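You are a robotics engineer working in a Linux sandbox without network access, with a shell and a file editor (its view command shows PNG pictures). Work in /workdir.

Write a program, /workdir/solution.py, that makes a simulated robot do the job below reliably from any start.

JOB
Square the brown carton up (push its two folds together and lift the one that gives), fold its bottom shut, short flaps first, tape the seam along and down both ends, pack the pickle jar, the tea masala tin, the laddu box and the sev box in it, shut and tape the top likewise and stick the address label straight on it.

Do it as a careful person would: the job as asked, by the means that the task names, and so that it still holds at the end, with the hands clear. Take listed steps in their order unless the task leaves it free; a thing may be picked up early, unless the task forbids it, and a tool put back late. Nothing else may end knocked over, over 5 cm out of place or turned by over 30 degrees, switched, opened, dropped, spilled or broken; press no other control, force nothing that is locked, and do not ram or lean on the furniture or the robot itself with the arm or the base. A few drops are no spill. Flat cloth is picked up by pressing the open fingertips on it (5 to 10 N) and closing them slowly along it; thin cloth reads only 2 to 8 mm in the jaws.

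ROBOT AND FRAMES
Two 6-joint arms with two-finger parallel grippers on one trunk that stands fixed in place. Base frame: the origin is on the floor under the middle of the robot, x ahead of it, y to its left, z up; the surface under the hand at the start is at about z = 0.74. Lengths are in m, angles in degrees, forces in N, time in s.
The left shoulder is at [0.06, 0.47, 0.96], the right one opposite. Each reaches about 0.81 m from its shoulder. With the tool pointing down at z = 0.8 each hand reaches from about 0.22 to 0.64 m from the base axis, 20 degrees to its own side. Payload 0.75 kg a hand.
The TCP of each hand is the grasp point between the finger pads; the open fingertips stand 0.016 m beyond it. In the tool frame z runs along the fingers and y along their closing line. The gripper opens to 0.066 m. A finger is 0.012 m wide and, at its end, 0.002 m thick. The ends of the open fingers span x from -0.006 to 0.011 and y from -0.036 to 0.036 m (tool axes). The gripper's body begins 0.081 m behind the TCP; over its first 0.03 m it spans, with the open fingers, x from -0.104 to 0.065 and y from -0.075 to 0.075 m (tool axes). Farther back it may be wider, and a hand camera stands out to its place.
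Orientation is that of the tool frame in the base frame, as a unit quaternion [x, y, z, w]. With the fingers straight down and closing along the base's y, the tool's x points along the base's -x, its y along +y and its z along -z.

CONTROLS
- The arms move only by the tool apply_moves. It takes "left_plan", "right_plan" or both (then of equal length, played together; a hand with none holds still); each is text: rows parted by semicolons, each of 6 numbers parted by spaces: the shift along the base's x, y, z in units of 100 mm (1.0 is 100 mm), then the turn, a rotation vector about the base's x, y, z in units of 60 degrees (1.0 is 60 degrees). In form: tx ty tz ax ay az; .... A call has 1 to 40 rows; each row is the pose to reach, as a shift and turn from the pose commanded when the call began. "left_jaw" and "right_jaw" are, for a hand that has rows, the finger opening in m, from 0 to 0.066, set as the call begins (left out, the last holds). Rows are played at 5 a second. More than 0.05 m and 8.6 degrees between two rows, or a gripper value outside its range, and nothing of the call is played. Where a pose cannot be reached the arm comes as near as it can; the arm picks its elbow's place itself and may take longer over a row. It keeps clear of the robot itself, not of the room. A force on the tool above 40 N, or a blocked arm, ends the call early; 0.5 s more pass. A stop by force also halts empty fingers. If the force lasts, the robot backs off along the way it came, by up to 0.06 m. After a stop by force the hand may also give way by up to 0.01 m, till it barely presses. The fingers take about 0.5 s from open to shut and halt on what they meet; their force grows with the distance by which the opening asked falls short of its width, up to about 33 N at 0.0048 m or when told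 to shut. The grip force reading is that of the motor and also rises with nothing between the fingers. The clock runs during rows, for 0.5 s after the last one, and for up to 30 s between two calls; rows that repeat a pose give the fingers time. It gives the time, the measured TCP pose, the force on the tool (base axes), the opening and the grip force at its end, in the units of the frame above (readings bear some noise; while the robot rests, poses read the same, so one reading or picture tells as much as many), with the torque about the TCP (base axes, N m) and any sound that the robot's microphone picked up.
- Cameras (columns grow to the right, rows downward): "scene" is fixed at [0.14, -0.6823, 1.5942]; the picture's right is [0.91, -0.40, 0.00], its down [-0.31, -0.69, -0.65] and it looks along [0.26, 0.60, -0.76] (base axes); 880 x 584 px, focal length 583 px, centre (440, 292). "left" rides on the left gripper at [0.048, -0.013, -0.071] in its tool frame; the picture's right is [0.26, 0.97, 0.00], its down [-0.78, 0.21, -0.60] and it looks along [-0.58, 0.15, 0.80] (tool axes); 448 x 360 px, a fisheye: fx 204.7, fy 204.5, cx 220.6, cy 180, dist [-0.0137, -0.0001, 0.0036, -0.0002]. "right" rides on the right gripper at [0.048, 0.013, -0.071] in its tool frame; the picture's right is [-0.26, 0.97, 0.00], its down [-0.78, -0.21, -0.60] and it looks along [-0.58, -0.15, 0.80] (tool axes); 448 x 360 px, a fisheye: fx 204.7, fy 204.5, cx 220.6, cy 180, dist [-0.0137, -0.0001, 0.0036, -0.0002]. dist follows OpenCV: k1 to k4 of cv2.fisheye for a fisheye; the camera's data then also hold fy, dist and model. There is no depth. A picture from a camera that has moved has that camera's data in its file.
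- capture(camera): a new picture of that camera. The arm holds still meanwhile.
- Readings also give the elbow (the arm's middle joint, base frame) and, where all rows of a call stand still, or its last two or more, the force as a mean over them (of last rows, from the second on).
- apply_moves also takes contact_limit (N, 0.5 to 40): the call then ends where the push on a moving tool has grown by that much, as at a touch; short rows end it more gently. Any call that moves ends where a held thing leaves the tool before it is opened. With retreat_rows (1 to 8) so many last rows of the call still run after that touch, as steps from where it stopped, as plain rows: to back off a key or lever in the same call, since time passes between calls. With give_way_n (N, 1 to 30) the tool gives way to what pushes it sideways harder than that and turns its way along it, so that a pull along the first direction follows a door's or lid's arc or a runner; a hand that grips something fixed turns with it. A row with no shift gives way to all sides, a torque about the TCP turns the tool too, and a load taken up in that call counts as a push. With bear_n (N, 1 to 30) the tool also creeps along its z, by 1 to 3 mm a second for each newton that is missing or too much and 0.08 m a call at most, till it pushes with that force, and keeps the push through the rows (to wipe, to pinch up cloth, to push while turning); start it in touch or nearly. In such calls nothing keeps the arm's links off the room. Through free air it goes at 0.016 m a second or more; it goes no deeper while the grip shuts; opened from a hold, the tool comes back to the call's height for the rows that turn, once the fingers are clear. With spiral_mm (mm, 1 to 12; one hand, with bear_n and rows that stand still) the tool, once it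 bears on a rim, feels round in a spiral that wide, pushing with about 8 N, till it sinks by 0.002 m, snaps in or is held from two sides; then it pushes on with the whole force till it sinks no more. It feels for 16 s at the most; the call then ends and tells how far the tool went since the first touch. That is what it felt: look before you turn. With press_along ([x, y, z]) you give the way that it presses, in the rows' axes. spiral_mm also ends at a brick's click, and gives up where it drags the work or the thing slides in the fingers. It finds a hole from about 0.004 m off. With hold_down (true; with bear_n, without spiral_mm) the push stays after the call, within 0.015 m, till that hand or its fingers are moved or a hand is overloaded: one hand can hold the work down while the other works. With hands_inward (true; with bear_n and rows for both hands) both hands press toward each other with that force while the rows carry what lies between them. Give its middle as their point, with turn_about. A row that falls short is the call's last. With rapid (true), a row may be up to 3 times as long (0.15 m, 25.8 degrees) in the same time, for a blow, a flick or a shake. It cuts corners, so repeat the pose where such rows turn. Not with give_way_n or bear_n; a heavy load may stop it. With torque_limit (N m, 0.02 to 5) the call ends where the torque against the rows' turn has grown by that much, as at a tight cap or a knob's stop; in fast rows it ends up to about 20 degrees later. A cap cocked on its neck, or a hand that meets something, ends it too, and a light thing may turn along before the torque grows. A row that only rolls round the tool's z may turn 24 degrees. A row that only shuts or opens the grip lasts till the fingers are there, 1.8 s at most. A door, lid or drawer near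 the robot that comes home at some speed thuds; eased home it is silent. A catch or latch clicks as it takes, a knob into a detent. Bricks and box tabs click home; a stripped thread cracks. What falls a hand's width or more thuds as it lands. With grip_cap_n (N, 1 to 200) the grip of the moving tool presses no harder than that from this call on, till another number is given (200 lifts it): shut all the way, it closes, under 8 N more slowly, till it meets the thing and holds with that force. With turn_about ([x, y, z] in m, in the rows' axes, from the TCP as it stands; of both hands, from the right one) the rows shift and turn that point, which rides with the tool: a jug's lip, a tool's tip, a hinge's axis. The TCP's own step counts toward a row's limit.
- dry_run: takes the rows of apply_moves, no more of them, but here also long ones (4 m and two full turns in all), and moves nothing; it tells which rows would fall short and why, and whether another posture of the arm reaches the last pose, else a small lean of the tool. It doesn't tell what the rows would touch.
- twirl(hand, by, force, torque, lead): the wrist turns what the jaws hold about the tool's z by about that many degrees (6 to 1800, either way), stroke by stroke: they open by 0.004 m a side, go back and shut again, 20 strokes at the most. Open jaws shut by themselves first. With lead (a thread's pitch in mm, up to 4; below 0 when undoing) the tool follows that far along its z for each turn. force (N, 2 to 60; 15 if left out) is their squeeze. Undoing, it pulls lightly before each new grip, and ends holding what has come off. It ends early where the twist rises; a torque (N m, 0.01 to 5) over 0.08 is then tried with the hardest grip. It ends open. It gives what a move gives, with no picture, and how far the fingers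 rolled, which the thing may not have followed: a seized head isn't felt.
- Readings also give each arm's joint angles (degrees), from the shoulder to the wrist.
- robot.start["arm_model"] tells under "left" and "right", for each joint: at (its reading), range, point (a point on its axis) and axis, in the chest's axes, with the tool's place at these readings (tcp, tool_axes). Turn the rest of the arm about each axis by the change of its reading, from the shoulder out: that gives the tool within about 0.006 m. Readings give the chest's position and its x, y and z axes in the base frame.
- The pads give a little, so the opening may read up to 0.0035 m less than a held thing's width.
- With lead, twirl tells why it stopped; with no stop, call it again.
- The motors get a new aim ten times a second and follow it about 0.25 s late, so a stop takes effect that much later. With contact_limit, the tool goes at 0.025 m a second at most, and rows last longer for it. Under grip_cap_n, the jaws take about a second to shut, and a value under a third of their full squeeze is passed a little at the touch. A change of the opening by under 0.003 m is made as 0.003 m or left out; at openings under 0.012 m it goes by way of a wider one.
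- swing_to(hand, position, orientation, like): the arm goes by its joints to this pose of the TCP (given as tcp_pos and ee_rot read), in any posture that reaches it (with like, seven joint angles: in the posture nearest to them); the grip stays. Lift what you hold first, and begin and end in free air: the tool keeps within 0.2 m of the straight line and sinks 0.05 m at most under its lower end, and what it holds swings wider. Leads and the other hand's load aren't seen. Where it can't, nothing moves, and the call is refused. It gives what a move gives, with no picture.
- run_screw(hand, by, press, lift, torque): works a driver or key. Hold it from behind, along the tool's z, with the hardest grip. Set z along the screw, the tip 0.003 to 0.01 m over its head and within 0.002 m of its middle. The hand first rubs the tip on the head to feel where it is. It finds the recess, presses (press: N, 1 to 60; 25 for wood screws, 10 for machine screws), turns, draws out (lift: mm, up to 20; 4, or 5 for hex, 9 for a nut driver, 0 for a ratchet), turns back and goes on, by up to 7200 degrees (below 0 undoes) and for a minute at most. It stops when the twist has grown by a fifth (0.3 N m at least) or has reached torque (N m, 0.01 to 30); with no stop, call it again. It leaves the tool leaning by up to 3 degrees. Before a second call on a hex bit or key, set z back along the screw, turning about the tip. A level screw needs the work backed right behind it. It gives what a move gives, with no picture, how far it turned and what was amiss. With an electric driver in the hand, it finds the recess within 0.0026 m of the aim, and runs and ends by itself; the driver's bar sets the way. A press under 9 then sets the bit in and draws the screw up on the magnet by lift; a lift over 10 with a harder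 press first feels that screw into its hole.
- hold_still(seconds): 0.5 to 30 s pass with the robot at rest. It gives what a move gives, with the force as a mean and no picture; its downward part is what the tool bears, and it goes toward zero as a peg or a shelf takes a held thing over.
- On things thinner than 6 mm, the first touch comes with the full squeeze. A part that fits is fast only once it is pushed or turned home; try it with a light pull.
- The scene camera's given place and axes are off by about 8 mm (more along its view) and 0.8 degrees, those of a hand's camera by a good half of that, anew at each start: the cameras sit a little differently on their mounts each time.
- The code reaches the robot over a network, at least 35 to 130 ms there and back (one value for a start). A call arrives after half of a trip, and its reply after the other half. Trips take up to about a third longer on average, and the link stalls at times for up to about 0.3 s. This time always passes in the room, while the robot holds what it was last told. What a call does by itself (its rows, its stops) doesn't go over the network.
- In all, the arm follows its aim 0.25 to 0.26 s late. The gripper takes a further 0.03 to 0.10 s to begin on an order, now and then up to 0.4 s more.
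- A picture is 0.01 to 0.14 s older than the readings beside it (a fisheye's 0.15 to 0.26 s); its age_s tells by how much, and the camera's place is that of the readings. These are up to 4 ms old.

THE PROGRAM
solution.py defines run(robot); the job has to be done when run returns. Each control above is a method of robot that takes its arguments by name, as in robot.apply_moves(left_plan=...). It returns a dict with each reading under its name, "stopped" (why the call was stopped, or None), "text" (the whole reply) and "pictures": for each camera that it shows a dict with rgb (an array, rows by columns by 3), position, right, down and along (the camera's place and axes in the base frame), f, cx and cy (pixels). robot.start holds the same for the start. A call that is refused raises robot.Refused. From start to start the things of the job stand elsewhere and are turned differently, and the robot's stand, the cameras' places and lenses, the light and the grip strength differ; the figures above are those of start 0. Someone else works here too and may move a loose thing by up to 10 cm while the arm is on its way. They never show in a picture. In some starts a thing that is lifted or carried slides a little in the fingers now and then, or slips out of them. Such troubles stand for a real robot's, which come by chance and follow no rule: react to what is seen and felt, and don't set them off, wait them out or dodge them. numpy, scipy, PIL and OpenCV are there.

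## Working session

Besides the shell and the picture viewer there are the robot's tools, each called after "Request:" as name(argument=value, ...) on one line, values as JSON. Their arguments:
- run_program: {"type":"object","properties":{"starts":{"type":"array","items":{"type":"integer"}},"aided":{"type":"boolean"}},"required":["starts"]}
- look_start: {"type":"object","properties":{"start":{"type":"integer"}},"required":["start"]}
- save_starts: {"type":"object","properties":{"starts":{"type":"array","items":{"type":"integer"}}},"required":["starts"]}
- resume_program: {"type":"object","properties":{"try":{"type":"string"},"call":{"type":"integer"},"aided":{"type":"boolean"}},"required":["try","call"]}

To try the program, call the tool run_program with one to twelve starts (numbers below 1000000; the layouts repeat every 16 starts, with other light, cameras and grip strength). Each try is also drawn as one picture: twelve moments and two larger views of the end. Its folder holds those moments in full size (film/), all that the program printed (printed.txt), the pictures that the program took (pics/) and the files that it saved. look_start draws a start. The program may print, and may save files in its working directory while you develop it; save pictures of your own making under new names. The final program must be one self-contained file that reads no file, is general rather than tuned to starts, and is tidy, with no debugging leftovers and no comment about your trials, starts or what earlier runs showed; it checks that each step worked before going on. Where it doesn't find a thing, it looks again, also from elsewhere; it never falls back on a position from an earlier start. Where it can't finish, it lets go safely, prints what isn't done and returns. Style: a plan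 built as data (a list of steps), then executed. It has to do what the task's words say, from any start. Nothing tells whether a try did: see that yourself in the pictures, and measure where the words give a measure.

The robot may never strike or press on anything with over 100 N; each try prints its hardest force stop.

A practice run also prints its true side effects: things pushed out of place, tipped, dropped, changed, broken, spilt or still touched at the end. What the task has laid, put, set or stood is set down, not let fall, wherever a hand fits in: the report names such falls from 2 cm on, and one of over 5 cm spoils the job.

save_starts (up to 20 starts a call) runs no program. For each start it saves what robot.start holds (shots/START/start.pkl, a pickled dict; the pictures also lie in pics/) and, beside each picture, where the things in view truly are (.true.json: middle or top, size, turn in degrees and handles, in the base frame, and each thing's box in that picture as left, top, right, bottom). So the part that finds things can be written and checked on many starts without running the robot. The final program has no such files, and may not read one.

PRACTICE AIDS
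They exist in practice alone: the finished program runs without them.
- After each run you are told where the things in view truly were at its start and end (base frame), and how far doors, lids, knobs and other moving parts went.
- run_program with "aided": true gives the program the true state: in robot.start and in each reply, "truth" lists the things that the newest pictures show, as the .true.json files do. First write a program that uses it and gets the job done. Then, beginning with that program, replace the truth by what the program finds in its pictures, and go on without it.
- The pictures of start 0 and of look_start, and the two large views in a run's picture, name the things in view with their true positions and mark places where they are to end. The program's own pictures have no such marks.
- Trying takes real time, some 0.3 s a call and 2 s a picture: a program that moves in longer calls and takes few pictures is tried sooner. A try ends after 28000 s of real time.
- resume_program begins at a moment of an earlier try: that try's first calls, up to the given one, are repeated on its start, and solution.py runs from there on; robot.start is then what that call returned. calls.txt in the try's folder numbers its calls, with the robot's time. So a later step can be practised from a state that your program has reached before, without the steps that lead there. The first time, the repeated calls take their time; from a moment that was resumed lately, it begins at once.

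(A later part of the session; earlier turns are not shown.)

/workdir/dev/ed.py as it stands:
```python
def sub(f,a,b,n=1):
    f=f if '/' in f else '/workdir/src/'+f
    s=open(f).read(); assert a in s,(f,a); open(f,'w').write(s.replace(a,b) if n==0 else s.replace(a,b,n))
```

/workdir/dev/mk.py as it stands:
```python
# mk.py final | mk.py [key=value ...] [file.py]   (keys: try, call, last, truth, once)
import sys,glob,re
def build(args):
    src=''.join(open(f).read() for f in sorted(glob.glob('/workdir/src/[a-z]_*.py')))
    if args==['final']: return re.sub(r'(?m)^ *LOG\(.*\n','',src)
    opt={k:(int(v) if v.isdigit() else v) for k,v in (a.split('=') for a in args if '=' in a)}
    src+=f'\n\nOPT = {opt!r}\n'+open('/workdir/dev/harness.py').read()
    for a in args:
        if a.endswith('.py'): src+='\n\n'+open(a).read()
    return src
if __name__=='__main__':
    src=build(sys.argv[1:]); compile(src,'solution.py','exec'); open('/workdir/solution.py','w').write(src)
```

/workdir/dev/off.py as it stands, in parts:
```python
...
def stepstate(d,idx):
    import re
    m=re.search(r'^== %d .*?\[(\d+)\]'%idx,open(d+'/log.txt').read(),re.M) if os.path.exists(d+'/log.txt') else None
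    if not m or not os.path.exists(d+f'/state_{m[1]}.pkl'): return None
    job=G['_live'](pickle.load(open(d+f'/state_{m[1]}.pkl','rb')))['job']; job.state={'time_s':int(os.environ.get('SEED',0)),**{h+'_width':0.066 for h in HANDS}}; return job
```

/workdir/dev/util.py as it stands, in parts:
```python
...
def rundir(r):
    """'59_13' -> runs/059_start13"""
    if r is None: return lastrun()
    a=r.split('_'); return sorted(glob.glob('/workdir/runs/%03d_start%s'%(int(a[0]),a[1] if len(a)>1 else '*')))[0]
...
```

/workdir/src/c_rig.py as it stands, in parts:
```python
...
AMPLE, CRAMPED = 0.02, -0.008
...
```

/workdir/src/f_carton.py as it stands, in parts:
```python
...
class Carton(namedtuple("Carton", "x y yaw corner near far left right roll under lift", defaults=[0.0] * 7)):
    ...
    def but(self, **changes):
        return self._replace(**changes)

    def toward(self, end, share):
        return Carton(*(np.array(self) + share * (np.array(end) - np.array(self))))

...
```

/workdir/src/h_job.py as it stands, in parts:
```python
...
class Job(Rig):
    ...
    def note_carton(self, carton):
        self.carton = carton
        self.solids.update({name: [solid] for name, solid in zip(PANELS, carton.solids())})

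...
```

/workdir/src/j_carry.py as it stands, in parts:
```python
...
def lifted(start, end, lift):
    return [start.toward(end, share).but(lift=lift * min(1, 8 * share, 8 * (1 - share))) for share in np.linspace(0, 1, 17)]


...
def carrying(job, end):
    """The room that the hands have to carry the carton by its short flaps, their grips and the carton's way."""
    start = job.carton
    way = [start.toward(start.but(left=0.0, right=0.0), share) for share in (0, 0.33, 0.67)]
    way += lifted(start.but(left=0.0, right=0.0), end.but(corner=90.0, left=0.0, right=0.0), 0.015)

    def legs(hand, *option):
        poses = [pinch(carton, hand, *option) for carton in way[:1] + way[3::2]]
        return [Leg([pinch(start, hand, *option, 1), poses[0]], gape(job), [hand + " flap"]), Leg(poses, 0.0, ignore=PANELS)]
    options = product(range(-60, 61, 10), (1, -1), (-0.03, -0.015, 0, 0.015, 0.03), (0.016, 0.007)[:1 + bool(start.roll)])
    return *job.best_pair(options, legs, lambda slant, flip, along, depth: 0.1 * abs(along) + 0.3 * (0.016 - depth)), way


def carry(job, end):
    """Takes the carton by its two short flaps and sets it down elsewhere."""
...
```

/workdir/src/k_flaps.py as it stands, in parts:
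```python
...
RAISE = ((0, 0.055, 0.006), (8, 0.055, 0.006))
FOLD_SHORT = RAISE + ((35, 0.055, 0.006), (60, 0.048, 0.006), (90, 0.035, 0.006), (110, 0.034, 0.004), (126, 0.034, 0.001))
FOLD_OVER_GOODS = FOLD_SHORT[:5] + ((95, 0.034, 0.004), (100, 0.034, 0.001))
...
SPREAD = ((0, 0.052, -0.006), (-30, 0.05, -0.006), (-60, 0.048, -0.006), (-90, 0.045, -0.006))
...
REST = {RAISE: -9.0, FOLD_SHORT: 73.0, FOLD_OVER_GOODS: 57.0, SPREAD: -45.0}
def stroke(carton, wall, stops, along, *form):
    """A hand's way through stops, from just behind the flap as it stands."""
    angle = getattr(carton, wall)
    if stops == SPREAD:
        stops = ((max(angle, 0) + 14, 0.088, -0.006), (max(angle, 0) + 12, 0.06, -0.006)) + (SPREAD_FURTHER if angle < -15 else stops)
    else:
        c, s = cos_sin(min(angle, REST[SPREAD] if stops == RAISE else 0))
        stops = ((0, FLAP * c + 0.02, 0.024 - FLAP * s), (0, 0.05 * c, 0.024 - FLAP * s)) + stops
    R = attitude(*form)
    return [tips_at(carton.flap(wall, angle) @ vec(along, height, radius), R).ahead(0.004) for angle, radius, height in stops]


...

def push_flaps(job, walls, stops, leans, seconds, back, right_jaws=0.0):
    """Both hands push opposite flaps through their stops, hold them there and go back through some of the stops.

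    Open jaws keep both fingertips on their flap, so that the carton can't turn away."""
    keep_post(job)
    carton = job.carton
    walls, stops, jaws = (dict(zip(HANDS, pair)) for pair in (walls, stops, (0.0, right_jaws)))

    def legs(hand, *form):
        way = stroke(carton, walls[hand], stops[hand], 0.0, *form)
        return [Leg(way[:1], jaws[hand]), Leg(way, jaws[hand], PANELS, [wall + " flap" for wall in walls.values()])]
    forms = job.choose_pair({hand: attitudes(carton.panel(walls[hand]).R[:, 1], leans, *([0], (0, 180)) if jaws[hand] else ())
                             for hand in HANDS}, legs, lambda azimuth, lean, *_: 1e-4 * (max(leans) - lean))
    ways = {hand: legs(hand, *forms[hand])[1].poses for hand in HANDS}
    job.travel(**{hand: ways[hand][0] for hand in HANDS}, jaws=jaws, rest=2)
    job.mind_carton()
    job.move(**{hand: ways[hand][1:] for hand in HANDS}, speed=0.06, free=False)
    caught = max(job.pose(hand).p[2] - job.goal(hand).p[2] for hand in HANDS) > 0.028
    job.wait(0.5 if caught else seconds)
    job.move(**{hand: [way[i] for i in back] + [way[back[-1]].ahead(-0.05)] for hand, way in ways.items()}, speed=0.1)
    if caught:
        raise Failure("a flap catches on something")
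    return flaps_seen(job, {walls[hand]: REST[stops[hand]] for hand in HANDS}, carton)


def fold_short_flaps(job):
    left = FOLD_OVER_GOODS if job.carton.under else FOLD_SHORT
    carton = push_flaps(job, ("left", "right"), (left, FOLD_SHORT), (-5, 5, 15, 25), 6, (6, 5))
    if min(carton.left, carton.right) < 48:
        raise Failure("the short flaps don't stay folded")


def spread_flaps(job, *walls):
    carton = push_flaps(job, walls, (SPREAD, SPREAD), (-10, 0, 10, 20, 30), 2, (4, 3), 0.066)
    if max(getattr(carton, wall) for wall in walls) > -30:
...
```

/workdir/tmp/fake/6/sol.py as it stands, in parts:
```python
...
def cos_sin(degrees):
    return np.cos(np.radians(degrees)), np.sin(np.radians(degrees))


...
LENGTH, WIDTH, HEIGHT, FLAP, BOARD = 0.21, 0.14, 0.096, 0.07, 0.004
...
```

View /tmp/a.png

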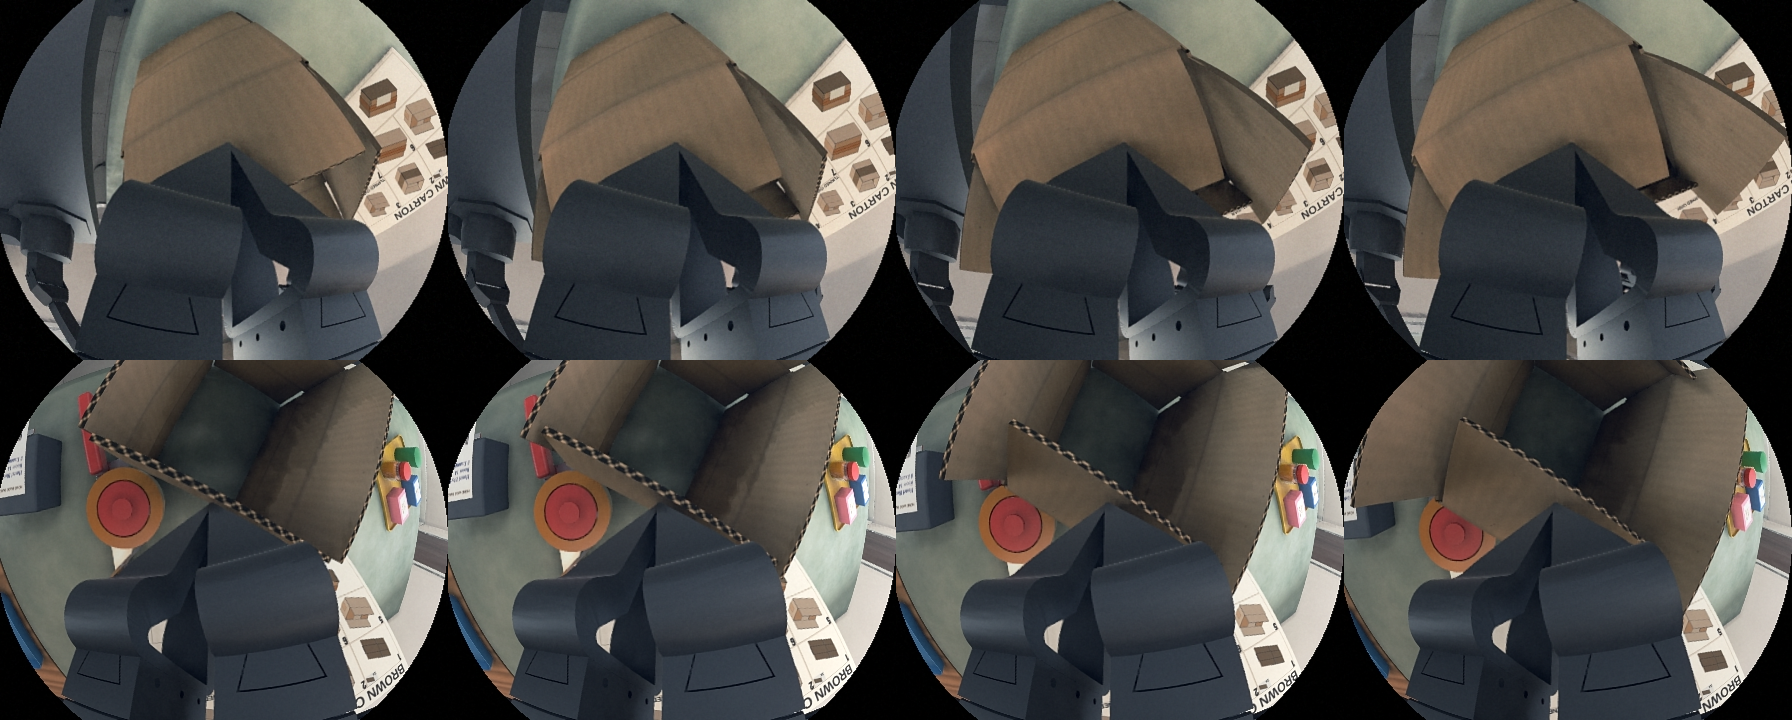

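```bash
cd /workdir; cat > /tmp/e.py <<'E'
import sys; sys.path.insert(0,'/workdir/dev')
from ed import sub
sub('j_carry.py','''    """The room that the hands have to carry the carton by its short flaps, their grips and the carton's way."""
    start = job.carton
    way = [start.toward(start.but(left=0.0, right=0.0), share) for share in (0, 0.33, 0.67)]
    way += lifted(start.but(left=0.0, right=0.0), end.but(corner=90.0, left=0.0, right=0.0), 0.015)
''','''    """The room that the hands have to carry the carton by its short flaps, their grips and the carton's way.

    While both its ends are open, it is set down a little beyond square, since it springs back."""
    start = job.carton
    upright = start.but(left=0.0, right=0.0)
    way = [start.toward(upright, share) for share in (0, 0.33, 0.67)]
    way += lifted(upright, end.but(corner=90.0 if end.under else 92.0, left=0.0, right=0.0), 0.015)
''')
sub('k_flaps.py','''        c, s = cos_sin(min(angle, REST[SPREAD] if stops == RAISE else 0))
        stops = ((0, FLAP * c + 0.02, 0.024 - FLAP * s), (0, 0.05 * c, 0.024 - FLAP * s)) + stops
''','''        c, s = cos_sin(min(angle, REST[SPREAD] if stops == RAISE else 0))
        if stops in (FOLD_SHORT, FOLD_OVER_GOODS) and angle > 15:
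            stops = tuple((max(stop, angle), *rest) for stop, *rest in stops)
        stops = ((0, FLAP * c + 0.02, 0.024 - FLAP * s), (0, 0.05 * c, 0.024 - FLAP * s)) + stops
''')
sub('k_flaps.py','def push_flaps(job, walls, stops, leans, seconds, back, right_jaws=0.0):','def push_flaps(job, walls, stops, leans, seconds, back, right_jaws=0.0, along=0.0):')
sub('k_flaps.py','stops[hand], 0.0, *form)','stops[hand], along, *form)')
sub('k_flaps.py','''def fold_short_flaps(job):
    left = FOLD_OVER_GOODS if job.carton.under else FOLD_SHORT
    carton = push_flaps(job, ("left", "right"), (left, FOLD_SHORT), (-5, 5, 15, 25), 6, (6, 5))
''','''def fold_short_flaps(job):
    """Folds both short flaps. A carton that has gone askew is squared again, and pushed off centre to keep it so."""
    skew = 0.0 if job.carton.under else job.carton.corner - 90
    if abs(skew) > 5 and carrying(job, job.post)[0] > CRAMPED:
        carry(job, job.carton.but(x=job.post.x, y=job.post.y, yaw=job.post.yaw))
    along = np.clip(0.0012 * skew, -0.008, 0.008) * (abs(skew) > 2.5)
    left = FOLD_OVER_GOODS if job.carton.under else FOLD_SHORT
    carton = push_flaps(job, ("left", "right"), (left, FOLD_SHORT), (-5, 5, 15, 25), 6, (6, 5), along=along)
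''')
E
python3 /tmp/e.py; cd dev; cat > /tmp/t.py <<'E'
from off import *
for run in ('94_201','94_202','94_204','94_206'):
    job=stepstate(rundir(run),6)
    c0=job.carton
    for l,r,th in ((3,24,70),(6,39,84),(32,37,79),(38,41,86)):
        job.note_carton(c0.but(left=l,right=r,corner=th,near=-5,far=-13))
        room,g,way=carrying(job,job.post); print(run,l,r,th,round(room,4),g)
E
PYTHONPATH=/workdir/dev:$PYTHONPATH python3 /tmp/t.py; cd ..; python3 dev/mk.py at=94_201_114 first=6 last=7
```

```text
94_201 3 24 70 -0.0002 {'left': (60, 1, 0, 0.016), 'right': (10, -1, 0.03, 0.016)}
94_201 6 39 84 -0.007 {'left': (60, 1, -0.015, 0.016), 'right': (0, -1, 0.015, 0.016)}
94_201 32 37 79 -0.1205 {'left': (60, 1, 0, 0.016), 'right': (0, -1, 0, 0.016)}
94_201 38 41 86 -0.1126 {'left': (60, 1, 0, 0.016), 'right': (0, -1, 0, 0.016)}
94_202 3 24 70 0.0033 {'left': (50, 1, 0, 0.016), 'right': (20, -1, 0.03, 0.016)}
94_202 6 39 84 -0.007 {'left': (60, 1, -0.015, 0.016), 'right': (0, -1, 0.015, 0.016)}
94_202 32 37 79 -0.117 {'left': (60, 1, 0, 0.016), 'right': (0, -1, 0, 0.016)}
94_202 38 41 86 -0.1091 {'left': (60, -1, 0.015, 0.016), 'right': (0, -1, 0, 0.016)}
94_204 3 24 70 -0.0002 {'left': (60, 1, 0, 0.016), 'right': (10, -1, 0.03, 0.016)}
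94_204 6 39 84 -0.007 {'left': (60, 1, -0.015, 0.016), 'right': (0, -1, 0.015, 0.016)}
94_204 32 37 79 -0.1255 {'left': (60, 1, 0, 0.016), 'right': (0, -1, 0, 0.016)}
94_204 38 41 86 -0.1179 {'left': (60, 1, 0, 0.016), 'right': (0, -1, 0, 0.016)}
94_206 3 24 70 -0.1201 {'left': (60, 1, -0.03, 0.016), 'right': (0, -1, 0, 0.016)}
94_206 6 39 84 -0.007 {'left': (60, 1, -0.015, 0.016), 'right': (0, -1, 0.015, 0.016)}
94_206 32 37 79 -0.1482 {'left': (60, 1, 0, 0.016), 'right': (0, -1, 0, 0.016)}
94_206 38 41 86 -0.141 {'left': (60, 1, 0, 0.016), 'right': (0, -1, 0, 0.016)}
```

Request:
resume_program(try="094_start201", call=114, aided=true)

```text
start 201: the program ran to its end; ended at 353 s after 56 calls; force stops 0; side effects: none; picture: runs/096_start201/film.png
truly, at the start (base frame, m): brown carton middle [0.376, 0.048, 0.742], turned -65.0 degrees; pickle jar middle [0.431, 0.287, 0.78], turned 123.0 degrees; brown carton inside top [0.338, 0.03, 0.813], turned -65.0 degrees; tea masala tin middle [0.391, 0.375, 0.779], turned 109.0 degrees; laddu box middle [0.525, 0.331, 0.764], turned 118.0 degrees; sev box middle [0.484, 0.418, 0.766], turned 118.0 degrees; address label middle [0.332, -0.454, 0.815], turned -100.0 degrees; brown carton left bottom flap middle [0.289, 0.046, 0.748], turned to 0.0 degrees (shut 90.0, open 0.0); brown carton front bottom flap middle [0.3, 0.012, 0.742], turned to 0.0 degrees (shut 90.0, open 0.0); brown carton left wall middle [0.361, 0.08, 0.748], turned to 2.0 degrees (shut 90.0, open 0.0); brown carton back bottom flap middle [0.361, -0.114, 0.751], turned to 0.0 degrees (shut 90.0, open 0.0); yellow tray middle [0.461, 0.354, 0.746], turned 115.0 degrees; brown carton back wall middle [0.436, -0.078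, 0.751], turned to 178.0 degrees (shut 90.0, open 0.0); brown carton left top flap middle [0.433, 0.114, 0.748], turned to 0.0 degrees (shut 90.0, open 0.0); brown carton front top flap middle [0.452, 0.084, 0.742], turned to 0.0 degrees (shut 90.0, open 0.0); brown carton back top flap middle [0.512, -0.042, 0.751], turned to 0.0 degrees (shut 90.0, open 0.0)
truly, at the end (base frame, m): brown carton middle [0.344, -0.202, 0.859], turned -30.0 degrees; pickle jar middle [0.431, 0.287, 0.78], turned 123.0 degrees; brown carton inside top [0.38, -0.139, 0.901], turned -30.0 degrees; tea masala tin middle [0.391, 0.375, 0.779], turned 109.0 degrees; laddu box middle [0.525, 0.331, 0.764], turned 118.0 degrees; sev box middle [0.484, 0.418, 0.766], turned 118.0 degrees; address label middle [0.332, -0.454, 0.815], turned -100.0 degrees; brown carton front bottom flap middle [0.358, -0.177, 0.929], turned to 52.8 degrees (shut 90.0, open 0.0); brown carton back bottom flap middle [0.405, -0.102, 0.931], turned to 48.8 degrees (shut 90.0, open 0.0); brown carton left bottom flap middle [0.319, -0.106, 0.905], turned to 87.9 degrees (shut 90.0, open 0.0); brown carton right bottom flap middle [0.443, -0.175, 0.905], turned to 87.7 degrees (shut 90.0, open 0.0); brown carton back wall middle [0.418, -0.078, 0.859], turned to 91.4 degrees (shut 90.0, open 0.0); brown carton left wall middle [0.288, -0.087, 0.859], turned to 88.6 degrees (shut 90.0, open 0.0); brown carton right wall middle [0.474, -0.193, 0.859], turned to 88.6 degrees (shut 90.0, open 0.0); brown carton front top flap middle [0.345, -0.201, 0.775], turned to 2.0 degrees (shut 90.0, open 0.0); brown carton left top flap middle [0.288, -0.087, 0.779], turned to 0.0 degrees (shut 90.0, open 0.0)
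truly, parts that move: brown carton left bottom flap turns from 90 (shut) to 0 (open) degrees: 0 at the start, 0 to 120.8 on the way, 87.9 at the end; brown carton front bottom flap turns from 90 (shut) to 0 (open) degrees: 0 at the start, -10.5 to 90.3 on the way, 52.8 at the end; brown carton left wall turns from 90 (shut) to 0 (open) degrees: 2 at the start, 2 to 89.5 on the way, 88.6 at the end; brown carton back bottom flap turns from 90 (shut) to 0 (open) degrees: 0 at the start, -17.3 to 85.7 on the way, 48.8 at the end; brown carton back wall turns from 90 (shut) to 0 (open) degrees: 178 at the start, 90.5 to 178 on the way, 91.4 at the end; brown carton left top flap turns from 90 (shut) to 0 (open) degrees: 0 at the start, 0 to 0 on the way, 0 at the end; brown carton front top flap turns from 90 (shut) to 0 (open) degrees: 0 at the start, -0.9 to 4.4 on the way, 2 at the end; brown carton back top flap turns from 90 (shut) to 0 (open) degrees: 0 at the start, 0 to 4.2 on the way, 0.3 at the end
```

```bash
cd /workdir; cut -c1-220 runs/096_start201/log.txt | grep -v vantage
```

```text
== 6 fold the bottom's short flaps [114] sim 214 real 0
  choose push_flaps 0.0101 [((0.0106), ((144.84112776202258), 25, 0, 135), ''), ((0.0101), ((-35.15887223797741), 25, 0, 45), '')]
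   mv 115 ('l', [-1, 2, 3, 0, 1, -1], [2, -5, 0]) ('r', [1, -1, -6, -1, 0, 0], [-7, -3, -2])
  track [117] (368 -134 -33.2 th88.1 n0 f0 l0 r0 R0) q0.65 0.3s true (361 -130 -33.3 th87.6 n0 f0 l1 r-1 R0)
   mv 118 ('l', [12, -4, 44, -4, -3, 0], [6, -3, 23]) ('r', [-4, 10, 39, 4, -2, 0], [-6, 1, 31])
   mv 120 ('l', [0, 0, -2, 0, 0, 0], [2, -5, 1]) ('r', [0, -2, 1, 0, -1, 0], [-6, -4, -2])
!! [120] attempt 0 Failure('a flap catches on something') [('fold_short_flaps', 1930), ('push_flaps', 1919)]
  (again)
   mv 122 ('l', [-1, 0, 0, 0, 0, 0], [-1, 2, 0]) ('r', [0, 0, 0, 0, 0, 0], [-2, -1, 0])
   mv 123 ('l', [-1, -3, 0, 0, 0, 0], [0, 0, -2]) ('r', [-1, 4, 2, 0, 0, 0], [5, 4, 2])
   mv 124 ('l', [2, 1, 10, 0, -1, 0], [3, 0, 0])
   mv 125 ('r', [0, -2, 6, 0, 0, 0], [4, 2, 2])
   mv 126 ('l', [-1, -1, -9, 1, 0, 0], [-4, 6, -1]) ('r', [1, 3, -1, 0, 0, 0], [-1, 0, -1])
  track [128] (373 -139 -30.6 th86.1 n-3 f-6 l30 r36 R0) q0.67 2.7s true (366 -137 -30.2 th85.0 n-2 f-5 l32 r36 R0)
  choose push_flaps 0.0107 [((0.0107), ((145.5044111043466), 25, 0, 135), ''), ((0.0108), ((-34.49558889565342), 15, 0, 45), '')]
   mv 129 ('l', [-1, 3, -3, 1, 0, -1], [0, 0, 1]) ('r', [0, 0, -7, -1, 1, 0], [-7, -4, -2])
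  track [131] (372 -139 -30.0 th86.1 n-3 f-6 l30 r36 R0) q0.72 0.4s true (366 -137 -30.2 th85.0 n-2 f-5 l32 r36 R0)
   mv 132 ('l', [9, -2, 33, -4, -2, 1], [6, -7, 8]) ('r', [-6, 5, 11, 1, -1, 1], [1, 3, 5])
   mv 134 ('l', [0, 0, -4, 0, 0, 1], [0, 0, -2]) ('r', [-1, -2, 2, 0, 0, 0], [-3, -2, -2])
!! [134] attempt 1 Failure('a flap catches on something') [('fold_short_flaps', 1930), ('push_flaps', 1919)]
  (again)
   mv 136 ('l', [0, 0, 2, 0, 0, 0], [2, -6, 1]) ('r', [0, 0, 0, 0, 0, 0], [0, 0, -1])
   mv 137 ('l', [3, -3, 6, -1, 0, 0], [2, -7, 2]) ('r', [2, 1, 0, 0, 0, 0], [0, 0, -2])
   mv 138 ('l', [-1, 0, 11, 0, -1, 0], [4, 0, 0])
   mv 139 ('r', [-2, 1, 6, 1, -1, 1], [3, 0, 1])
   mv 140 ('l', [-1, 0, -13, 1, 0, 0], [-4, 6, -2]) ('r', [-1, 2, -2, 0, 0, 0], [-3, -2, -1])
  track [142] (379 -141 -31.2 th88.0 n0 f-6 l45 r63 R0) q0.68 2.2s true (373 -138 -30.8 th86.6 n-1 f-6 l46 r64 R0)
  choose push_flaps 0.0106 [((0.0106), ((146.85043852160805), 25, 0, 135), ''), ((0.0116), ((-33.14956147839196), 15, 0, 45), '')]
   mv 143 ('l', [1, 2, 0, 0, 0, -1], [2, -2, 2]) ('r', [1, -3, -5, -1, 0, -1], [-6, -4, -2])
  track [145] (379 -141 -30.8 th88.0 n0 f-6 l45 r63 R0) q0.73 0.3s true (373 -138 -30.8 th86.6 n-1 f-6 l46 r64 R0)
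   mv 146 ('l', [5, 0, 13, -1, -1, 0], [4, -7, 5]) ('r', [-4, 3, 3, 0, 0, 0], [-1, 2, 6])
   mv 148 ('l', [-2, 1, -5, 1, 0, 0], [0, 1, -3]) ('r', [0, -1, 5, 0, -1, 0], [-4, -2, -2])
   mv 149 ('l', [4, -2, 7, 1, -1, 2], [4, -6, 2]) ('r', [-1, 2, -2, 0, 0, 1], [4, 2, 1])
  track [151] (385 -137 -30.5 th86.9 n-3 f-3 l69 r75 R0) q0.75 2.2s true (376 -137 -31.7 th87.2 n-1 f-6 l71 r76 R0)
== 7 fold the bottom's long flaps [151] sim 294 real 122
  choose cover_short_flaps 0.0004 [((0.0179), (-68, 1, -0.088, 0.022), ''), ((0.0004), (24, 10, 1, -0.02), '<4 L0@2 ball38 far flap>')]
   mv 152 ('l', [-1, 0, 1, 0, 0, -1], [-2, 3, 1]) ('r', [1, -1, -2, -2, 1, 0], [-4, -2, -1])
  track [154] (382 -136 -31.4 th86.9 n-3 f-3 l73 r73 R0) q0.47 0.3s true (376 -137 -31.7 th87.2 n-1 f-6 l71 r76 R0)
   mv 155 ('l', [0, 1, -1, 0, 0, 0], [-1, 4, 1])
   mv 156 ('l', [0, -1, 0, 0, 0, 0], [-2, 2, 1])
   mv 157 ('r', [-5, 2, 2, 0, 0, 0], [-2, 3, 4])
   mv 158 ('l', [1, 1, 3, -1, 0, 0], [0, 5, 3])
   mv 159 ('r', [-1, 1, 0, 0, 0, 1], [-1, 1, -2])
  choose push_long_flap right 0.0195 (0.035, (-120.45350324809286), 15, 15, 135) 
   mv 160 ('r', [2, -2, 1, 0, 2, 0], [1, 1, 1])
   mv 161 ('r', [0, 3, 6, 1, -1, 0], [2, 2, 8])
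   mv 162 ('l', [0, 0, 0, 0, 0, 0], [1, -4, -1])
   mv 163 ('l', [1, -1, 1, 0, 0, 0], [1, -4, -1])
  choose push_long_flap left 0.0191 (-0.03, (59.54649675190714), 35, 30, 315) 
   mv 164 ('l', [0, 1, -3, 1, 1, 1], [0, -1, 2])
   mv 165 ('l', [0, -2, 13, -2, 0, 0], [2, -4, 8])
   mv 167 ('l', [-1, -1, 2, 0, 0, 0], [4, -5, 0]) ('r', [-1, 0, 2, 0, 0, 0], [0, 1, -2])
   mv 168 ('l', [1, 0, 3, 0, 0, 0], [-1, 0, -3]) ('r', [0, 0, 0, 0, 0, 1], [3, 2, 1])
  track [170] (388 -142 -29.5 th89.3 n51 f51 l87 r84 R0) q0.64 2.2s true (381 -140 -29.6 th88.6 n53 f49 l88 r88 R0)
== END [170] sim 352 real 204
```

```bash
cd /workdir; cat src/i_square.py src/m_pack.py
```

```text
# ---------------------------------------------------------------- squaring up

# The corner's angle, the share of the first squeeze that is kept up there and how far the right hand leads upward.
OPENING = ((8, 1.0, 0.004), (14, 0.85, 0.003), (22, 0.65, 0.002), (30, 0.5, 0.001),
           (42, 0.3, 0.0), (55, 0.15, -0.001), (65, 0.1, -0.003), (74, 0.08, -0.006))


class Folds:
    """Poses of the hands at the two folds of the lying carton: shut fingers on the left, one pad on the right."""

    def __init__(self, carton, shift=0.0):
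        self.first = carton
        self.frame = flat_pose(carton.x, carton.y, carton.yaw) @ Pose(X * (shift - self.middle(carton.corner)))

    @staticmethod
    def middle(corner):
        return (LENGTH + WIDTH * cos_sin(corner)[0]) / 2

    def carton(self, corner):
        x, y, _ = self.frame @ (X * self.middle(corner))
        return self.first.but(x=x, y=y, corner=corner)

    def hand(self, hand, option, corner, push, rise, shut=False):
        """A hand that is swayed along the fold leads with the lowest corner of its tip."""
        across, sway, flip, lean = option
        c, s = cos_sin(corner)
        if hand == "left":
            tip, offset = vec(push, across, 0.0032), 0.002
        else:
            span = vec(LENGTH + WIDTH * c, 0, WIDTH * s)
            tip, offset = span - push * unit(span) + vec(0, across, BOARD), -0.002 if shut else 0.033
            lean += 19 * ramp(corner, 25, 90)
        R = turn(X, sway) @ turn(Y, -SIDE[hand] * lean) @ turn(Z, 12 * np.sign(sway) * SIDE[hand])
        tip = tip + rise * Z + R @ vec(-offset, 0.006 * np.sign(sway), 0)
        return self.frame @ tool(tip, R @ -Z, R @ X * flip).ahead(-0.016)


def up_the_wall(corner):
    """The push and the rise that put the left tip against the middle of the left wall."""
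    c, s = cos_sin(corner)
    return 0.06 * c - BOARD / s, 0.06 * s


def plan_opening(job, carton):
    """The room that the hands have at the folds, how they are to stand there and how far to slide the open carton.

    The pad keeps well away from the ends of its fold, where it could lodge in the slit between two flaps."""
    def worth(shift):
        folds = Folds(carton, shift)
        return min(0.03, *(job.carton_room(folds.carton(a)) for a in (74, 134))) - 0.1 * abs(folds.carton(90).y) - 0.02 * shift
    shift = max(np.linspace(0, 0.14, 15), key=worth)
    folds, slid = Folds(carton), Folds(carton, shift)

    def legs(hand, *option):
        poses = [folds.hand(hand, option, carton.corner, -0.015, rise) for rise in (0.06, 0.001)]
        poses += [folds.hand(hand, option, corner, 0, 0) for corner in (carton.corner, 40, 74)]
        poses += [slid.hand(hand, option, corner, *(up_the_wall(corner) if hand == "left" else (0, 0)))
                  for corner in (74, 98, 134)[:2 + (hand == "right")]]
        return [Leg(poses, 0.066 * (hand == "right"), PANELS + ("table",))]

    def cost(across, sway, flip, lean):
        return 1e-4 * abs(sway) + 0.05 * abs(across) + (0.002 + 0.001 * abs(sway)) * (lean == 27)
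    options = {"left": product(np.linspace(-0.032, 0.032, 5), range(-30, 31, 15), (-1, 1), (32, 27)),
               "right": product(np.linspace(-0.02, 0.02, 5), range(-30, 31, 15), (-1, 1), [11])}
    pairs = product(*(job.ranked(hand, list(options[hand]), legs, cost) for hand in HANDS))
    best = dict(zip(HANDS, max(pairs, key=lambda pair: sum(min(worth, 0.004) + 0.1 * worth for worth, _ in pair)
                               - 2 * (pair[0][1][0] - pair[1][1][0]) ** 2)))
    LOG('  open', round(shift, 3), [(round(b[0], 4), b[1], explain(job, h, legs(h, *b[1]))) for h, b in best.items()])
    return min(worth for worth, _ in best.values()), {hand: best[hand][1] for hand in HANDS}, shift


def shove_flat(job, distance):
    """Pushes the lying carton that far along its length with shut fingers."""
    hand = "left" if distance > 0 else "right"
    start, folds = job.carton.corner, Folds(job.carton)

    def legs(hand, *option):
        places = ((-0.016, 0.06), (-0.016, 0), (abs(distance) - 0.002, 0), (abs(distance) - 0.014, 0.06))
        poses = [folds.hand(hand, option, start, push, rise - 0.003 * (hand == "right"), True) for push, rise in places]
        return [Leg(poses, 0.0, PANELS + ("table",))]
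    job.park(other(hand))
    options = product(np.linspace(-0.1, 0.1, 7), (-20, 0, 20), (-1, 1), (20, 8, -4))
    option = job.choose(hand, options, legs, lambda across, sway, flip, lean: 0.1 * abs(across) + 1e-4 * (abs(sway) + 20 - lean))
    above, down, there, away = legs(hand, *option)[0].poses
    job.travel(**{hand: above}, jaws={hand: 0.0}, rest=2)
    job.confirm_carton(hand)
    job.move(**{hand: down.shifted(0.012 * Z)}, speed=0.08, rest=1)
    job.move(**{hand: [down, there]}, speed=0.04, rest=1, free=False)
    job.move(**{hand: away}, speed=0.1)
    job.look(Folds(job.carton, distance).carton(start), job.carton)


def clear_folds(job):
    """Shoves the lying carton till both hands have room at its folds. Returns the plan for opening it."""
    for _ in range(3):
        plans = {}
        for distance in (0, -0.02, 0.02, -0.035, 0.035, -0.05, 0.05):
            carton = Folds(job.carton, distance).carton(job.carton.corner)
            if not distance or job.carton_room(carton) > min(0.005, job.carton_room(job.carton)):
                plans[distance] = plan_opening(job, carton)
                if plans[distance][0] > (0.005 if distance else -0.003):
                    break
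        distance = max(plans, key=lambda distance: plans[distance][0] + 0.004 * (distance == 0))
        if not distance and plans[0][0] > CRAMPED:
            return plans[0][1:]
        if distance:
            shove_flat(job, distance)
    raise Failure("the hands have no room at the folds")


class Opening:
    """The two hands at the folds. seat is where their readings put the folds, lag how far their orders have to lead."""

    def __init__(self, job, options):
        self.job, self.options, self.start, self.folds = job, options, job.carton.corner, Folds(job.carton)
        self.along = self.folds.frame.R[:, 0]
        self.seat, self.lag = ({hand: np.zeros(3) for hand in HANDS} for _ in range(2))

    def at(self, hand, corner, push, rise, share=0.0):
        return self.folds.hand(hand, self.options[hand], corner, push, rise).shifted(self.seat[hand] + share * self.lag[hand])

    def both(self, push, rise):
        return {hand: self.at(hand, self.start, push, rise, 1.0) for hand in HANDS}

    def miss(self, hand, corner, rise=0.0):
        return self.job.pose(hand).p - self.at(hand, corner, 0, rise).p

    def slack(self, corner):
        """How much nearer to each other the hands are than the folds would be at that corner."""
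        return (self.miss("left", corner) - self.miss("right", corner)) @ self.along

    def feel_heights(self):
        """Touches the table beside the left fold, and the top of the right fold, which tips down on the table."""
        job, spots = self.job, {"left": (-0.016, -0.0012), "right": (0.012, -0.0005)}

        def above(height, hands=HANDS):
            return {hand: self.at(hand, self.start, spots[hand][0], spots[hand][1] + height) for hand in hands}
        job.move(**above(0.012), speed=0.08, rest=1)
        for depth in np.linspace(0.001, 0.011, 5):
            hands = [hand for hand in HANDS if job.force(hand)[2] < 8]
            if hands:
                job.move(**above(-depth, hands), speed=0.04, rest=1, free=False)
        self.seat = {hand: self.miss(hand, self.start, spots[hand][1])[2] * Z for hand in HANDS}
        LOG('  level', [round(self.seat[h][2], 4) for h in HANDS], job.fold_offset)
        job.fold_level = self.seat["right"][2]
        self.seat["right"] += job.fold_offset * Z
        job.move(**above(0.014), speed=0.06)

    def come_near(self):
        """Sets the tips just before the folds, on the level of their hinges."""
        for _ in range(4):
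            self.job.move(**self.both(-0.016, 0.01), speed=0.06, rest=1)
            self.job.move(**self.both(-0.014, 0.001), speed=0.03, rest=1)
            self.job.move(**self.both(-0.005, 0.0), speed=0.03, rest=1, free=False)
            misses = {hand: self.miss(hand, self.start)[2] for hand in HANDS}
            LOG('  misses', np.round(list(misses.values()), 4))
            if abs(misses["right"]) < 0.0012 and misses["left"] < 0.0018 and self.job.force("left")[2] < 9:
                return
            self.lag["right"] -= 0.8 * misses["right"] * Z
            self.lag["left"] -= (0.8 * misses["left"] if self.job.force("left")[2] < 9 else -0.0015) * Z

    def squeeze(self):
        """Pushes the folds hard together; once the pad bears, it lifts a little. Returns whether it has a hold."""
        job, rise = self.job, 0.0
        for step in range(14):
            job.move(left=self.at("left", self.start, 0, 0, 1.0), right=self.at("right", self.start, 0, rise, 1.0),
                     speed=0.04, rest=1, free=False)
            force, misses = job.force("right") @ self.along, {"left": self.miss("left", self.start),
                                                             "right": self.miss("right", self.start, rise)}
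            LOG('  squeeze', round(force, 1), round(self.slack(self.start), 4), [(m @ self.folds.frame.R * 1000).round(1) for m in misses.values()])
            if self.slack(self.start) > 0.016:
                return False
            if force > 21:
                break
            if np.linalg.norm(job.force("left")) < min(force + 6, 24):
                self.lag["left"] -= 0.7 * misses["left"]
            self.lag["right"] -= 0.6 * (misses["right"] - misses["right"] @ self.along * self.along) + 0.006 * self.along
            rise += 0.002 * (force > 8)
        for hand, miss in misses.items():
            self.seat[hand] += miss @ self.along * self.along
            self.lag[hand] -= miss @ self.along * self.along
        return True

    def follow(self, rows, **manner):
        self.job.move(left=[self.at("left", corner, 0, 0, share) for corner, share, _ in rows],
                      right=[self.at("right", corner, 0, rise, share) for corner, share, rise in rows],
                      speed=0.04, rest=1, free=False, **manner)

    def lift(self):
        """Takes the right fold up and round till the carton is all but square."""
        job, flat = self.job, self.start < 6
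        if flat:
            self.feel_heights()
        else:
            self.seat["right"] = (job.fold_level + (0.002, 0.002, 0.0035, 0.0005, 0.002)[job.attempt]) * Z
        self.come_near()
        rows = [row for row in OPENING if row[0] > self.start] or list(OPENING[-1:])
        if not flat:
            self.lag = {hand: self.lag[hand] + SIDE[hand] * 0.016 * self.along for hand in HANDS}
            rows.insert(0, (self.start, 0.4, 0.0))
        elif not self.squeeze():
            job.fold_offset -= 0.0025
            raise Failure("the pad went over the fold")
        first = [row for row in rows if row[0] <= 30] or rows[:1]
        self.follow(first)
        slack = self.slack(first[-1][0])
        LOG('  opened', round(slack, 4), self.miss("right", first[-1][0]).round(4))
        if slack < -0.0065 or flat and slack > 0.011:
            job.fold_offset += 0.002 if slack < 0 else -0.0015
            if slack < 0:
                self.follow([(corner, 0.2, 0.0) for corner in np.linspace(first[-1][0], self.start + 1, 4)[1:]])
            raise Failure("the fold did not give")
        if not flat:
            self.seat["left"] = min(slack / 2 + 0.001, 0.005) * self.along
            self.seat["right"] = job.fold_level * Z - self.seat["left"]
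        self.follow(rows[len(first):], contact_limit=22)
        if self.miss("right", 74, -0.006)[2] < 0.001:
            raise Failure("the pad has lost the fold")


def open_flat(job):
    """Pushes the folds together and lifts the right one till the carton leans the other way."""
    options, shift = clear_folds(job)
    opening = Opening(job, options)
    job.travel(**opening.both(-0.015, 0.06), jaws={"left": 0.0, "right": 0.066}, rest=2)
    job.confirm_carton(*HANDS)
    opening = Opening(job, options)
    opening.lift()
    at = opening.at
    job.move(left=[at("left", 74, -0.003, 0.012), at("left", 74, *up_the_wall(74))], speed=0.05, free=False)
    opening.folds = Folds(job.carton, shift)
    corners = (74, 82, 90, 98)
    job.move(left=[at("left", corner, *up_the_wall(corner)) for corner in corners],
             right=[at("right", corner, 0.001, -0.006) for corner in corners], speed=0.05, rest=1, free=False)
    job.note_carton(opening.folds.carton(98))
    job.move(left=at("left", 98, -0.035, 0.085), speed=0.1)
    job.park("left")
    job.move(right=[at("right", corner, 0, -0.006) for corner in np.linspace(104, 128, 5)], speed=0.04, free=False)
    ridden_up = opening.miss("right", 128, -0.006)[2]
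    job.move(right=at("right", 128 + 7 * ramp(ridden_up, 0.002, 0.012), 0, -0.006), speed=0.04, free=False)
    job.wait(6)
    way_back = ((120, 0, 0), (110, 0, 0), (100, 0, 0), (92, 0, 0.003), (88, -0.012, 0.04))
    job.move(right=[at("right", *place) for place in way_back], speed=0.05, rest=1)
    job.look(opening.folds.carton(88), opening.folds.carton(25))


def set_corners(job, seconds):
    """Leans the lying carton well past square with a fingertip on top, so that it springs back to square."""
    carton, folds = job.carton, Folds(job.carton)

    def at(corner, sink, lean, sway, flip):
        tip = vec(0.175, 0, BOARD) + (WIDTH + BOARD - sink) * vec(cos_sin(corner)[0], 0, cos_sin(corner)[1])
        return folds.frame @ tool(tip, turn(X, sway) @ turn(Y, lean) @ -Z, Y * flip).ahead(-0.016)

    def legs(hand, *option):
        return [Leg([at(*place, *option) for place in ((carton.corner, -0.03), (110, -0.04), (134, 0))], 0.0, PANELS)]
    options = list(product((24, 12, 36, 0), (0, 15, 30), (1, -1)))
    choices = {hand: job.ranked(hand, options, legs, lambda lean, sway, flip: 2e-4 * (abs(lean - 24) + sway))[0] for hand in HANDS}
    LOG('  corners', choices)
    hand = "right" if choices["right"][0] > CRAMPED else "left"
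    option = choices[hand][1]
    job.park(other(hand))
    job.travel(**{hand: at(carton.corner, -0.03, *option)}, jaws={hand: 0.0}, rest=1)
    job.move(**{hand: at(carton.corner, -0.008, *option)}, speed=0.05, rest=1)
    job.move(**{hand: [at(corner, 0.004, *option) for corner in np.linspace(carton.corner, 134, 8)]}, speed=0.05, free=False)
    job.wait(seconds)
    job.move(**{hand: [at(corner, 0, *option) for corner in np.linspace(134, 115, 4)] + [at(110, -0.04, *option)]}, speed=0.06)
    job.look(folds.carton(90))


def square_up(job):
    if job.carton.corner < 80:
        open_flat(job)
    for seconds in (5, 12, 25):
        if 72 <= job.carton.corner < 87:
            set_corners(job, seconds)
    if abs(job.carton.corner - 90) > 6:
        raise Failure("the carton isn't square")


# ---------------------------------------------------------------- packing

# Where each of the goods stands in the carton, the level of the floor there, and how it leans to keep a finger off the wall.
BERTHS = {JAR: (-0.059, 0.034, -0.042, 0), TIN: (-0.058, -0.033, -0.042, 0),
          LADDU: (0.069, 0.0, -0.042, -12), SEV: (0.009, 0.0, -0.046, 0)}


def berth(carton, name, about_face=0):
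    x, y, floor, lean = BERTHS[name]
    half = THINGS[name].parts[0].half
    return carton.pose @ Pose((x, y, floor + half[2] + half[0] * abs(cos_sin(lean)[1])), turn(Y, lean) @ turn(Z, about_face))


def is_packed(job, name):
    return (np.abs(job.carton.pose.inv() @ job.places[name].p)[:2] < (LENGTH / 2, WIDTH / 2)).all()


def set_down(job, place):
    """Lowers what the left hand holds to a place, lets go of it and draws the hand out upward."""
    name, grip = job.held["left"]
    job.move(left=place.ahead(0.02) @ grip, speed=0.06)
    if job.pose("left").p[2] > (place @ grip).p[2] + 0.03:
        raise Failure(f"something is in the way of the {name}")
    job.note_thing(name, place)
    job.move(left=(place @ grip).shifted(-0.001 * Z), speed=0.04, rest=1, free=False)
    job.move(jaws={"left": 2 * THINGS[name].parts[0].half[0] + 0.007}, rest=3, grip_cap_n=200)
    job.note_let_go("left")
    clear = (place @ grip).ahead(-0.03)
    job.move(left=[clear, clear.shifted(0.11 * place.R[:, 2])], speed=0.08, rest=2)


def put_back(job):
    name, grip = job.held["left"]
    job.travel(left=(job.places[name] @ grip).shifted(0.09 * Z), speed=0.2, rest=2)
    set_down(job, job.places[name])


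def pack(job, name):
    """Takes one of the goods by its top and sets it down in the carton."""
    body = THINGS[name].parts[0]
    keep_post(job)
    for walls in (("left", "right"), ("far", "near")):
        if job.attempt > 1 and max(getattr(job.carton, wall) for wall in walls) > -28:
            spread_flaps(job, *walls)
    job.park("right")
    place = job.find(name)
    if is_packed(job, name):
        return

    def grip_at(pitch):
        return tool(vec(0, 0, body.half[2] - 0.014), turn(X, pitch) @ -Z, X).ahead(-0.016)

    def legs(hand, yaw, pitch, about_face):
        taken, packed = place @ Pose(R=turn(Z, yaw)) @ grip_at(pitch), berth(job.carton, name, about_face)
        return [Leg([taken.shifted(0.08 * Z), taken], 0.066, ignore=(name,)),
                Leg([packed.ahead(height) @ grip_at(pitch) for height in (0.13, 0)], 2 * body.half[0] + 0.007, WALLS + GOODS)]
    options = product(range(0, 360, 15) if body.rounding else (0, 180), range(-30, 31, 10), (0, 180))
    yaw, pitch, about_face = job.choose("left", options, legs, lambda yaw, pitch, about_face: 2e-4 * abs(pitch))
    grip = grip_at(pitch)
    taken = legs("left", yaw, pitch, about_face)[0].poses[-1]
    job.travel(left=taken.shifted(0.06 * Z), jaws={"left": 0.066}, rest=2)
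    seen = job.confirm(name)
    taken = taken.shifted(seen.p - place.p) if body.rounding else seen @ place.inv() @ taken
    job.move(left=taken.shifted(0.025 * Z), speed=0.06, rest=1)
    job.move(left=taken, speed=0.05, rest=1)
    job.move(jaws={"left": 0.0}, rest=6, free=False, grip_cap_n=20)
    if job.width("left") < 0.03:
        raise Failure(f"the {name} was missed")
    job.places[name] = taken @ grip.inv()
    job.note_held("left", name, grip, np.array([(0, y, 0, 0.036) for y in ((0,) if body.rounding else (-0.02, 0.02))]))
    job.move(left=taken.shifted(0.09 * Z), speed=0.08)
    job.travel(left=berth(job.carton, name, about_face).ahead(0.12) @ grip, speed=0.2, rest=2)
    job.confirm_carton("left")
    packed = berth(job.carton, name, about_face)
    job.move(left=packed.ahead(0.1) @ grip, speed=0.05, rest=1)
    set_down(job, packed)
    job.confirm_carton("left")


def check_packing(job):
    """Looks into the carton, and packs what isn't in it after all."""
    for _ in range(3):
        job.look()
        views = [job.peek("left", job.carton.pose.p, heading(job.carton.pose.p - shoulder("left")), 80, 0.25)]
        fits = {name: find_thing(views, name, berth(job.carton, name)) for name in GOODS}
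        missing = [name for name, (_, quality) in fits.items() if quality < 0.4]
        if not missing:
            return [job.solids.pop(name, None) for name in GOODS]
        for name in missing:
            pack(job, name)
    raise Failure("not all the goods are in the carton")


# ---------------------------------------------------------------- the label

LABEL_BALLS = np.array([(*(turn(Y, 43) @ vec(x, y, 0) - 0.057 * X), 0.02) for x in (0.04, 0.095) for y in (-0.02, 0.02)])
PULL = (vec(-0.043, 0, 0.026), vec(-0.033, 0, 0.075), vec(-0.033, 0, 0.135))


def label_grip(swing, dip, camera_up):
    """The tool's pose in the label's frame, with its pads on the end that stands out from the feeder."""
    R = turn(Y, dip)
    return tool(vec(-0.048, 0, 0), R @ turn(Z, swing) @ X, R @ Z * (swing if camera_up else -swing)).ahead(-0.016)


def label_spots(carton):
    """The places where the label lies straight on the carton's top."""
    return [carton.top @ Pose((0, across, BOARD / 2), turn(Z, about_face)) for across in (-0.02, 0.02) for about_face in (0, 180)]


def laying(spot, grip):
    """The way of the hand that lays the hanging label down, free end first, without dragging it."""
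    return [spot @ grip.shifted(vec(0.1 - np.sqrt(0.01 - height ** 2), 0, height)) for height in (0.07, 0.06, 0.05, 0.04, 0.03, 0.024)]


def label_leg(spot, grip):
    """The hand's way as it lays the label and draws its fingers off the end."""
    way = laying(spot, grip)
    return Leg([way[0], way[-1], way[-1].shifted(-0.05 * spot.R[:, 0])], 0.008, PANELS)


def pinning(spot, height, *form):
    """The pose of the left hand with its fingertips over the label's free end."""
    return tips_at(spot @ vec(0.04, 0, height), attitude(*form))


def pin_choice(job, spot):
    """The left hand's options for pinning the label at a spot, and the ways that they stand for."""
    forms = attitudes(job.carton.top.R[:, 1], (10, 25, 40), (-40, -20, 0, 20, 40), range(0, 360, 30))
    return forms, lambda hand, *form: [Leg([pinning(spot, height, *form) for height in (0.04, 0.004)], 0.0, PANELS)]


def rated_spots(job):
    """The places for the label, each with the room that the left hand lacks there."""
    return [(spot, AMPLE - job.ranked("left", *pin_choice(job, spot))[0][0]) for spot in label_spots(job.carton)]


def take_label(job):
    """Pulls the label off its feeder, with a grip from which it can be laid on the carton."""
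    job.note_let_go("right")
    place = job.find(LABEL)

    def legs(hand, spot, lack, *form):
        grip = label_grip(*form)
        return [Leg([place @ grip.shifted(by) for by in (PULL[0], -0.035 * X, 0 * X)], 0.03, [LABEL]), label_leg(spot, grip)]

    def cost(spot, lack, swing, dip, camera_up):
        return 0.7 * lack + 1e-4 * (abs(abs(swing) - 65) + abs(dip - 30)) + 0.008 * (not camera_up)
    forms = list(product([*range(-90, -39, 5), *range(40, 91, 5)], (25, 30, 38), (True, False)))
    *_, swing, dip, camera_up = job.choose("right", [spot + form for spot in rated_spots(job) for form in forms], legs, cost)
    grip = label_grip(swing, dip, camera_up)
    job.travel(right=place @ grip.shifted(vec(-0.035, 0, 0.015)), jaws={"right": 0.066}, rest=2)
    place = job.confirm(LABEL) if camera_up else place
    job.move(right=[place @ grip.shifted(-back * X) for back in (0.035, 0.017)], jaws={"right": 0.03}, speed=0.04, rest=1)
    job.move(right=place @ grip, speed=0.04, rest=1)
    job.move(jaws={"right": 0.0}, rest=4, free=False)
    job.note_held("right", LABEL, grip, LABEL_BALLS)
    job.move(right=[place @ grip.shifted(by) for by in PULL], speed=0.05)


def pin_label(job, spot, form):
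    """Presses the left fingertips on the label, further and further till the carton holds them well back."""
    job.travel(left=pinning(spot, 0.04, *form), jaws={"left": 0.0}, rest=1)
    job.move(left=pinning(spot, 0.008, *form), speed=0.05, rest=1)
    for height in (-0.005, -0.009, -0.013, -0.017):
        job.move(left=pinning(spot, height, *form), speed=0.03, rest=2, free=False)
        if job.pose("left").p[2] - job.goal("left").p[2] > 0.008:
            break


def lay_label(job):
    """Lays the label on the carton; the left hand pins it there while the right one lets go.

    The right jaws shut again afterwards, so that they hold the label anew if it has stayed on a finger."""
    grip = job.held["right"][1]
    job.note_held("right", LABEL, grip, LABEL_BALLS)
    spot, _ = job.choose("right", rated_spots(job), lambda hand, spot, lack: [label_leg(spot, grip)], lambda spot, lack: 0.7 * lack)
    way = laying(spot, grip)
    form = job.choose("left", *pin_choice(job, spot), beside=job.sweep("right", Leg(way[-1:], 0.008)))
    job.travel(right=way[0].shifted(0.03 * Z), rest=2)
    job.note_held("right", LABEL, grip, LABEL_BALLS[:0])
    job.move(right=way, speed=0.04, rest=1)
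    pin_label(job, spot, form)
    loose = way[-1].shifted(0.003 * Z)
    job.move(right=loose, jaws={"right": 0.008}, rest=4, free=False)
    job.move(right=loose.shifted(-0.05 * spot.R[:, 0]), speed=0.03, free=False)
    job.back_off("right")
    job.move(left=[pinning(spot, height, *form) for height in (0.008, 0.04)], jaws={"right": 0.0})


def label_on_feeder(job):
    target = job.places[LABEL] @ focus(LABEL)
    view = job.peek("right", target, heading(target - shoulder("right")), 75, 0.28)
    return find_thing([view], LABEL, job.places[LABEL])[1] > 0.5


def label_on_carton(job):
    """Where the last look shows the label on the carton's top, or None."""
    def pose(values):
        return job.carton.top @ flat_pose(*values, BOARD / 2)

    def build(values):
        return [THINGS[LABEL].parts[-1].placed(pose(values))]

    def score(values):
        return overlap(job.views, build(values)) if (np.abs(values[:2]) < (0.05, 0.04)).all() else -np.inf
    starts = [vec(0, across, 0) for across in (-0.02, 0.02)]
    starts += [climb(score, start, (0.01, 0.01, 8))[0] for start in starts]
    values, quality = max((fit_edges(job.views, build, start, vec(0.005, 0.005, 4)) for start in starts), key=lambda fit: fit[1])
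    LOG('  label', values, round(quality, 2))
    return pose(values) if quality > 0.6 else None


def stick_label(job):
    if label_on_carton(job) is None:
        job.park("left")
        if not job.holds(LABEL) or label_on_feeder(job):
            take_label(job)
        lay_label(job)
        job.look()
    if label_on_carton(job) is None:
        raise Failure("the label isn't on the carton")
    job.note_let_go("right")


def smooth_label(job):
    """Presses the label on from end to end, with a fingertip near each of its long edges."""
    spot = label_on_carton(job) or label_spots(job.carton)[0]

    def dabs(heights, *form):
        return [tips_at(spot @ vec(x, 0, z), attitude(*form)) for x in np.linspace(0.048, -0.048, 5) for z in heights]
    choice = (attitudes(spot.R[:, 0], range(-40, 41, 10), [0], (0, 180)), lambda hand, *form: [Leg(dabs([0.003], *form), 0.054, PANELS)],
              lambda azimuth, lean, *_: 1e-4 * abs(lean))
    hand = max(HANDS, key=lambda hand: job.ranked(hand, *choice)[0][0])
    job.park(other(hand))
    way = dabs((0.012, -0.008, 0.012), *job.choose(hand, *choice))
    job.travel(**{hand: way[0].shifted(0.02 * Z)}, jaws={hand: 0.054})
    job.move(**{hand: way + [way[-1].shifted(0.03 * Z)]}, speed=0.04)
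    job.look()
    spot = label_on_carton(job)
    if spot is None or abs(wrap(heading(spot.R[:, 0]) - job.carton.yaw, 180)) > 8:
        raise Failure("the label doesn't lie straight on the carton")
```

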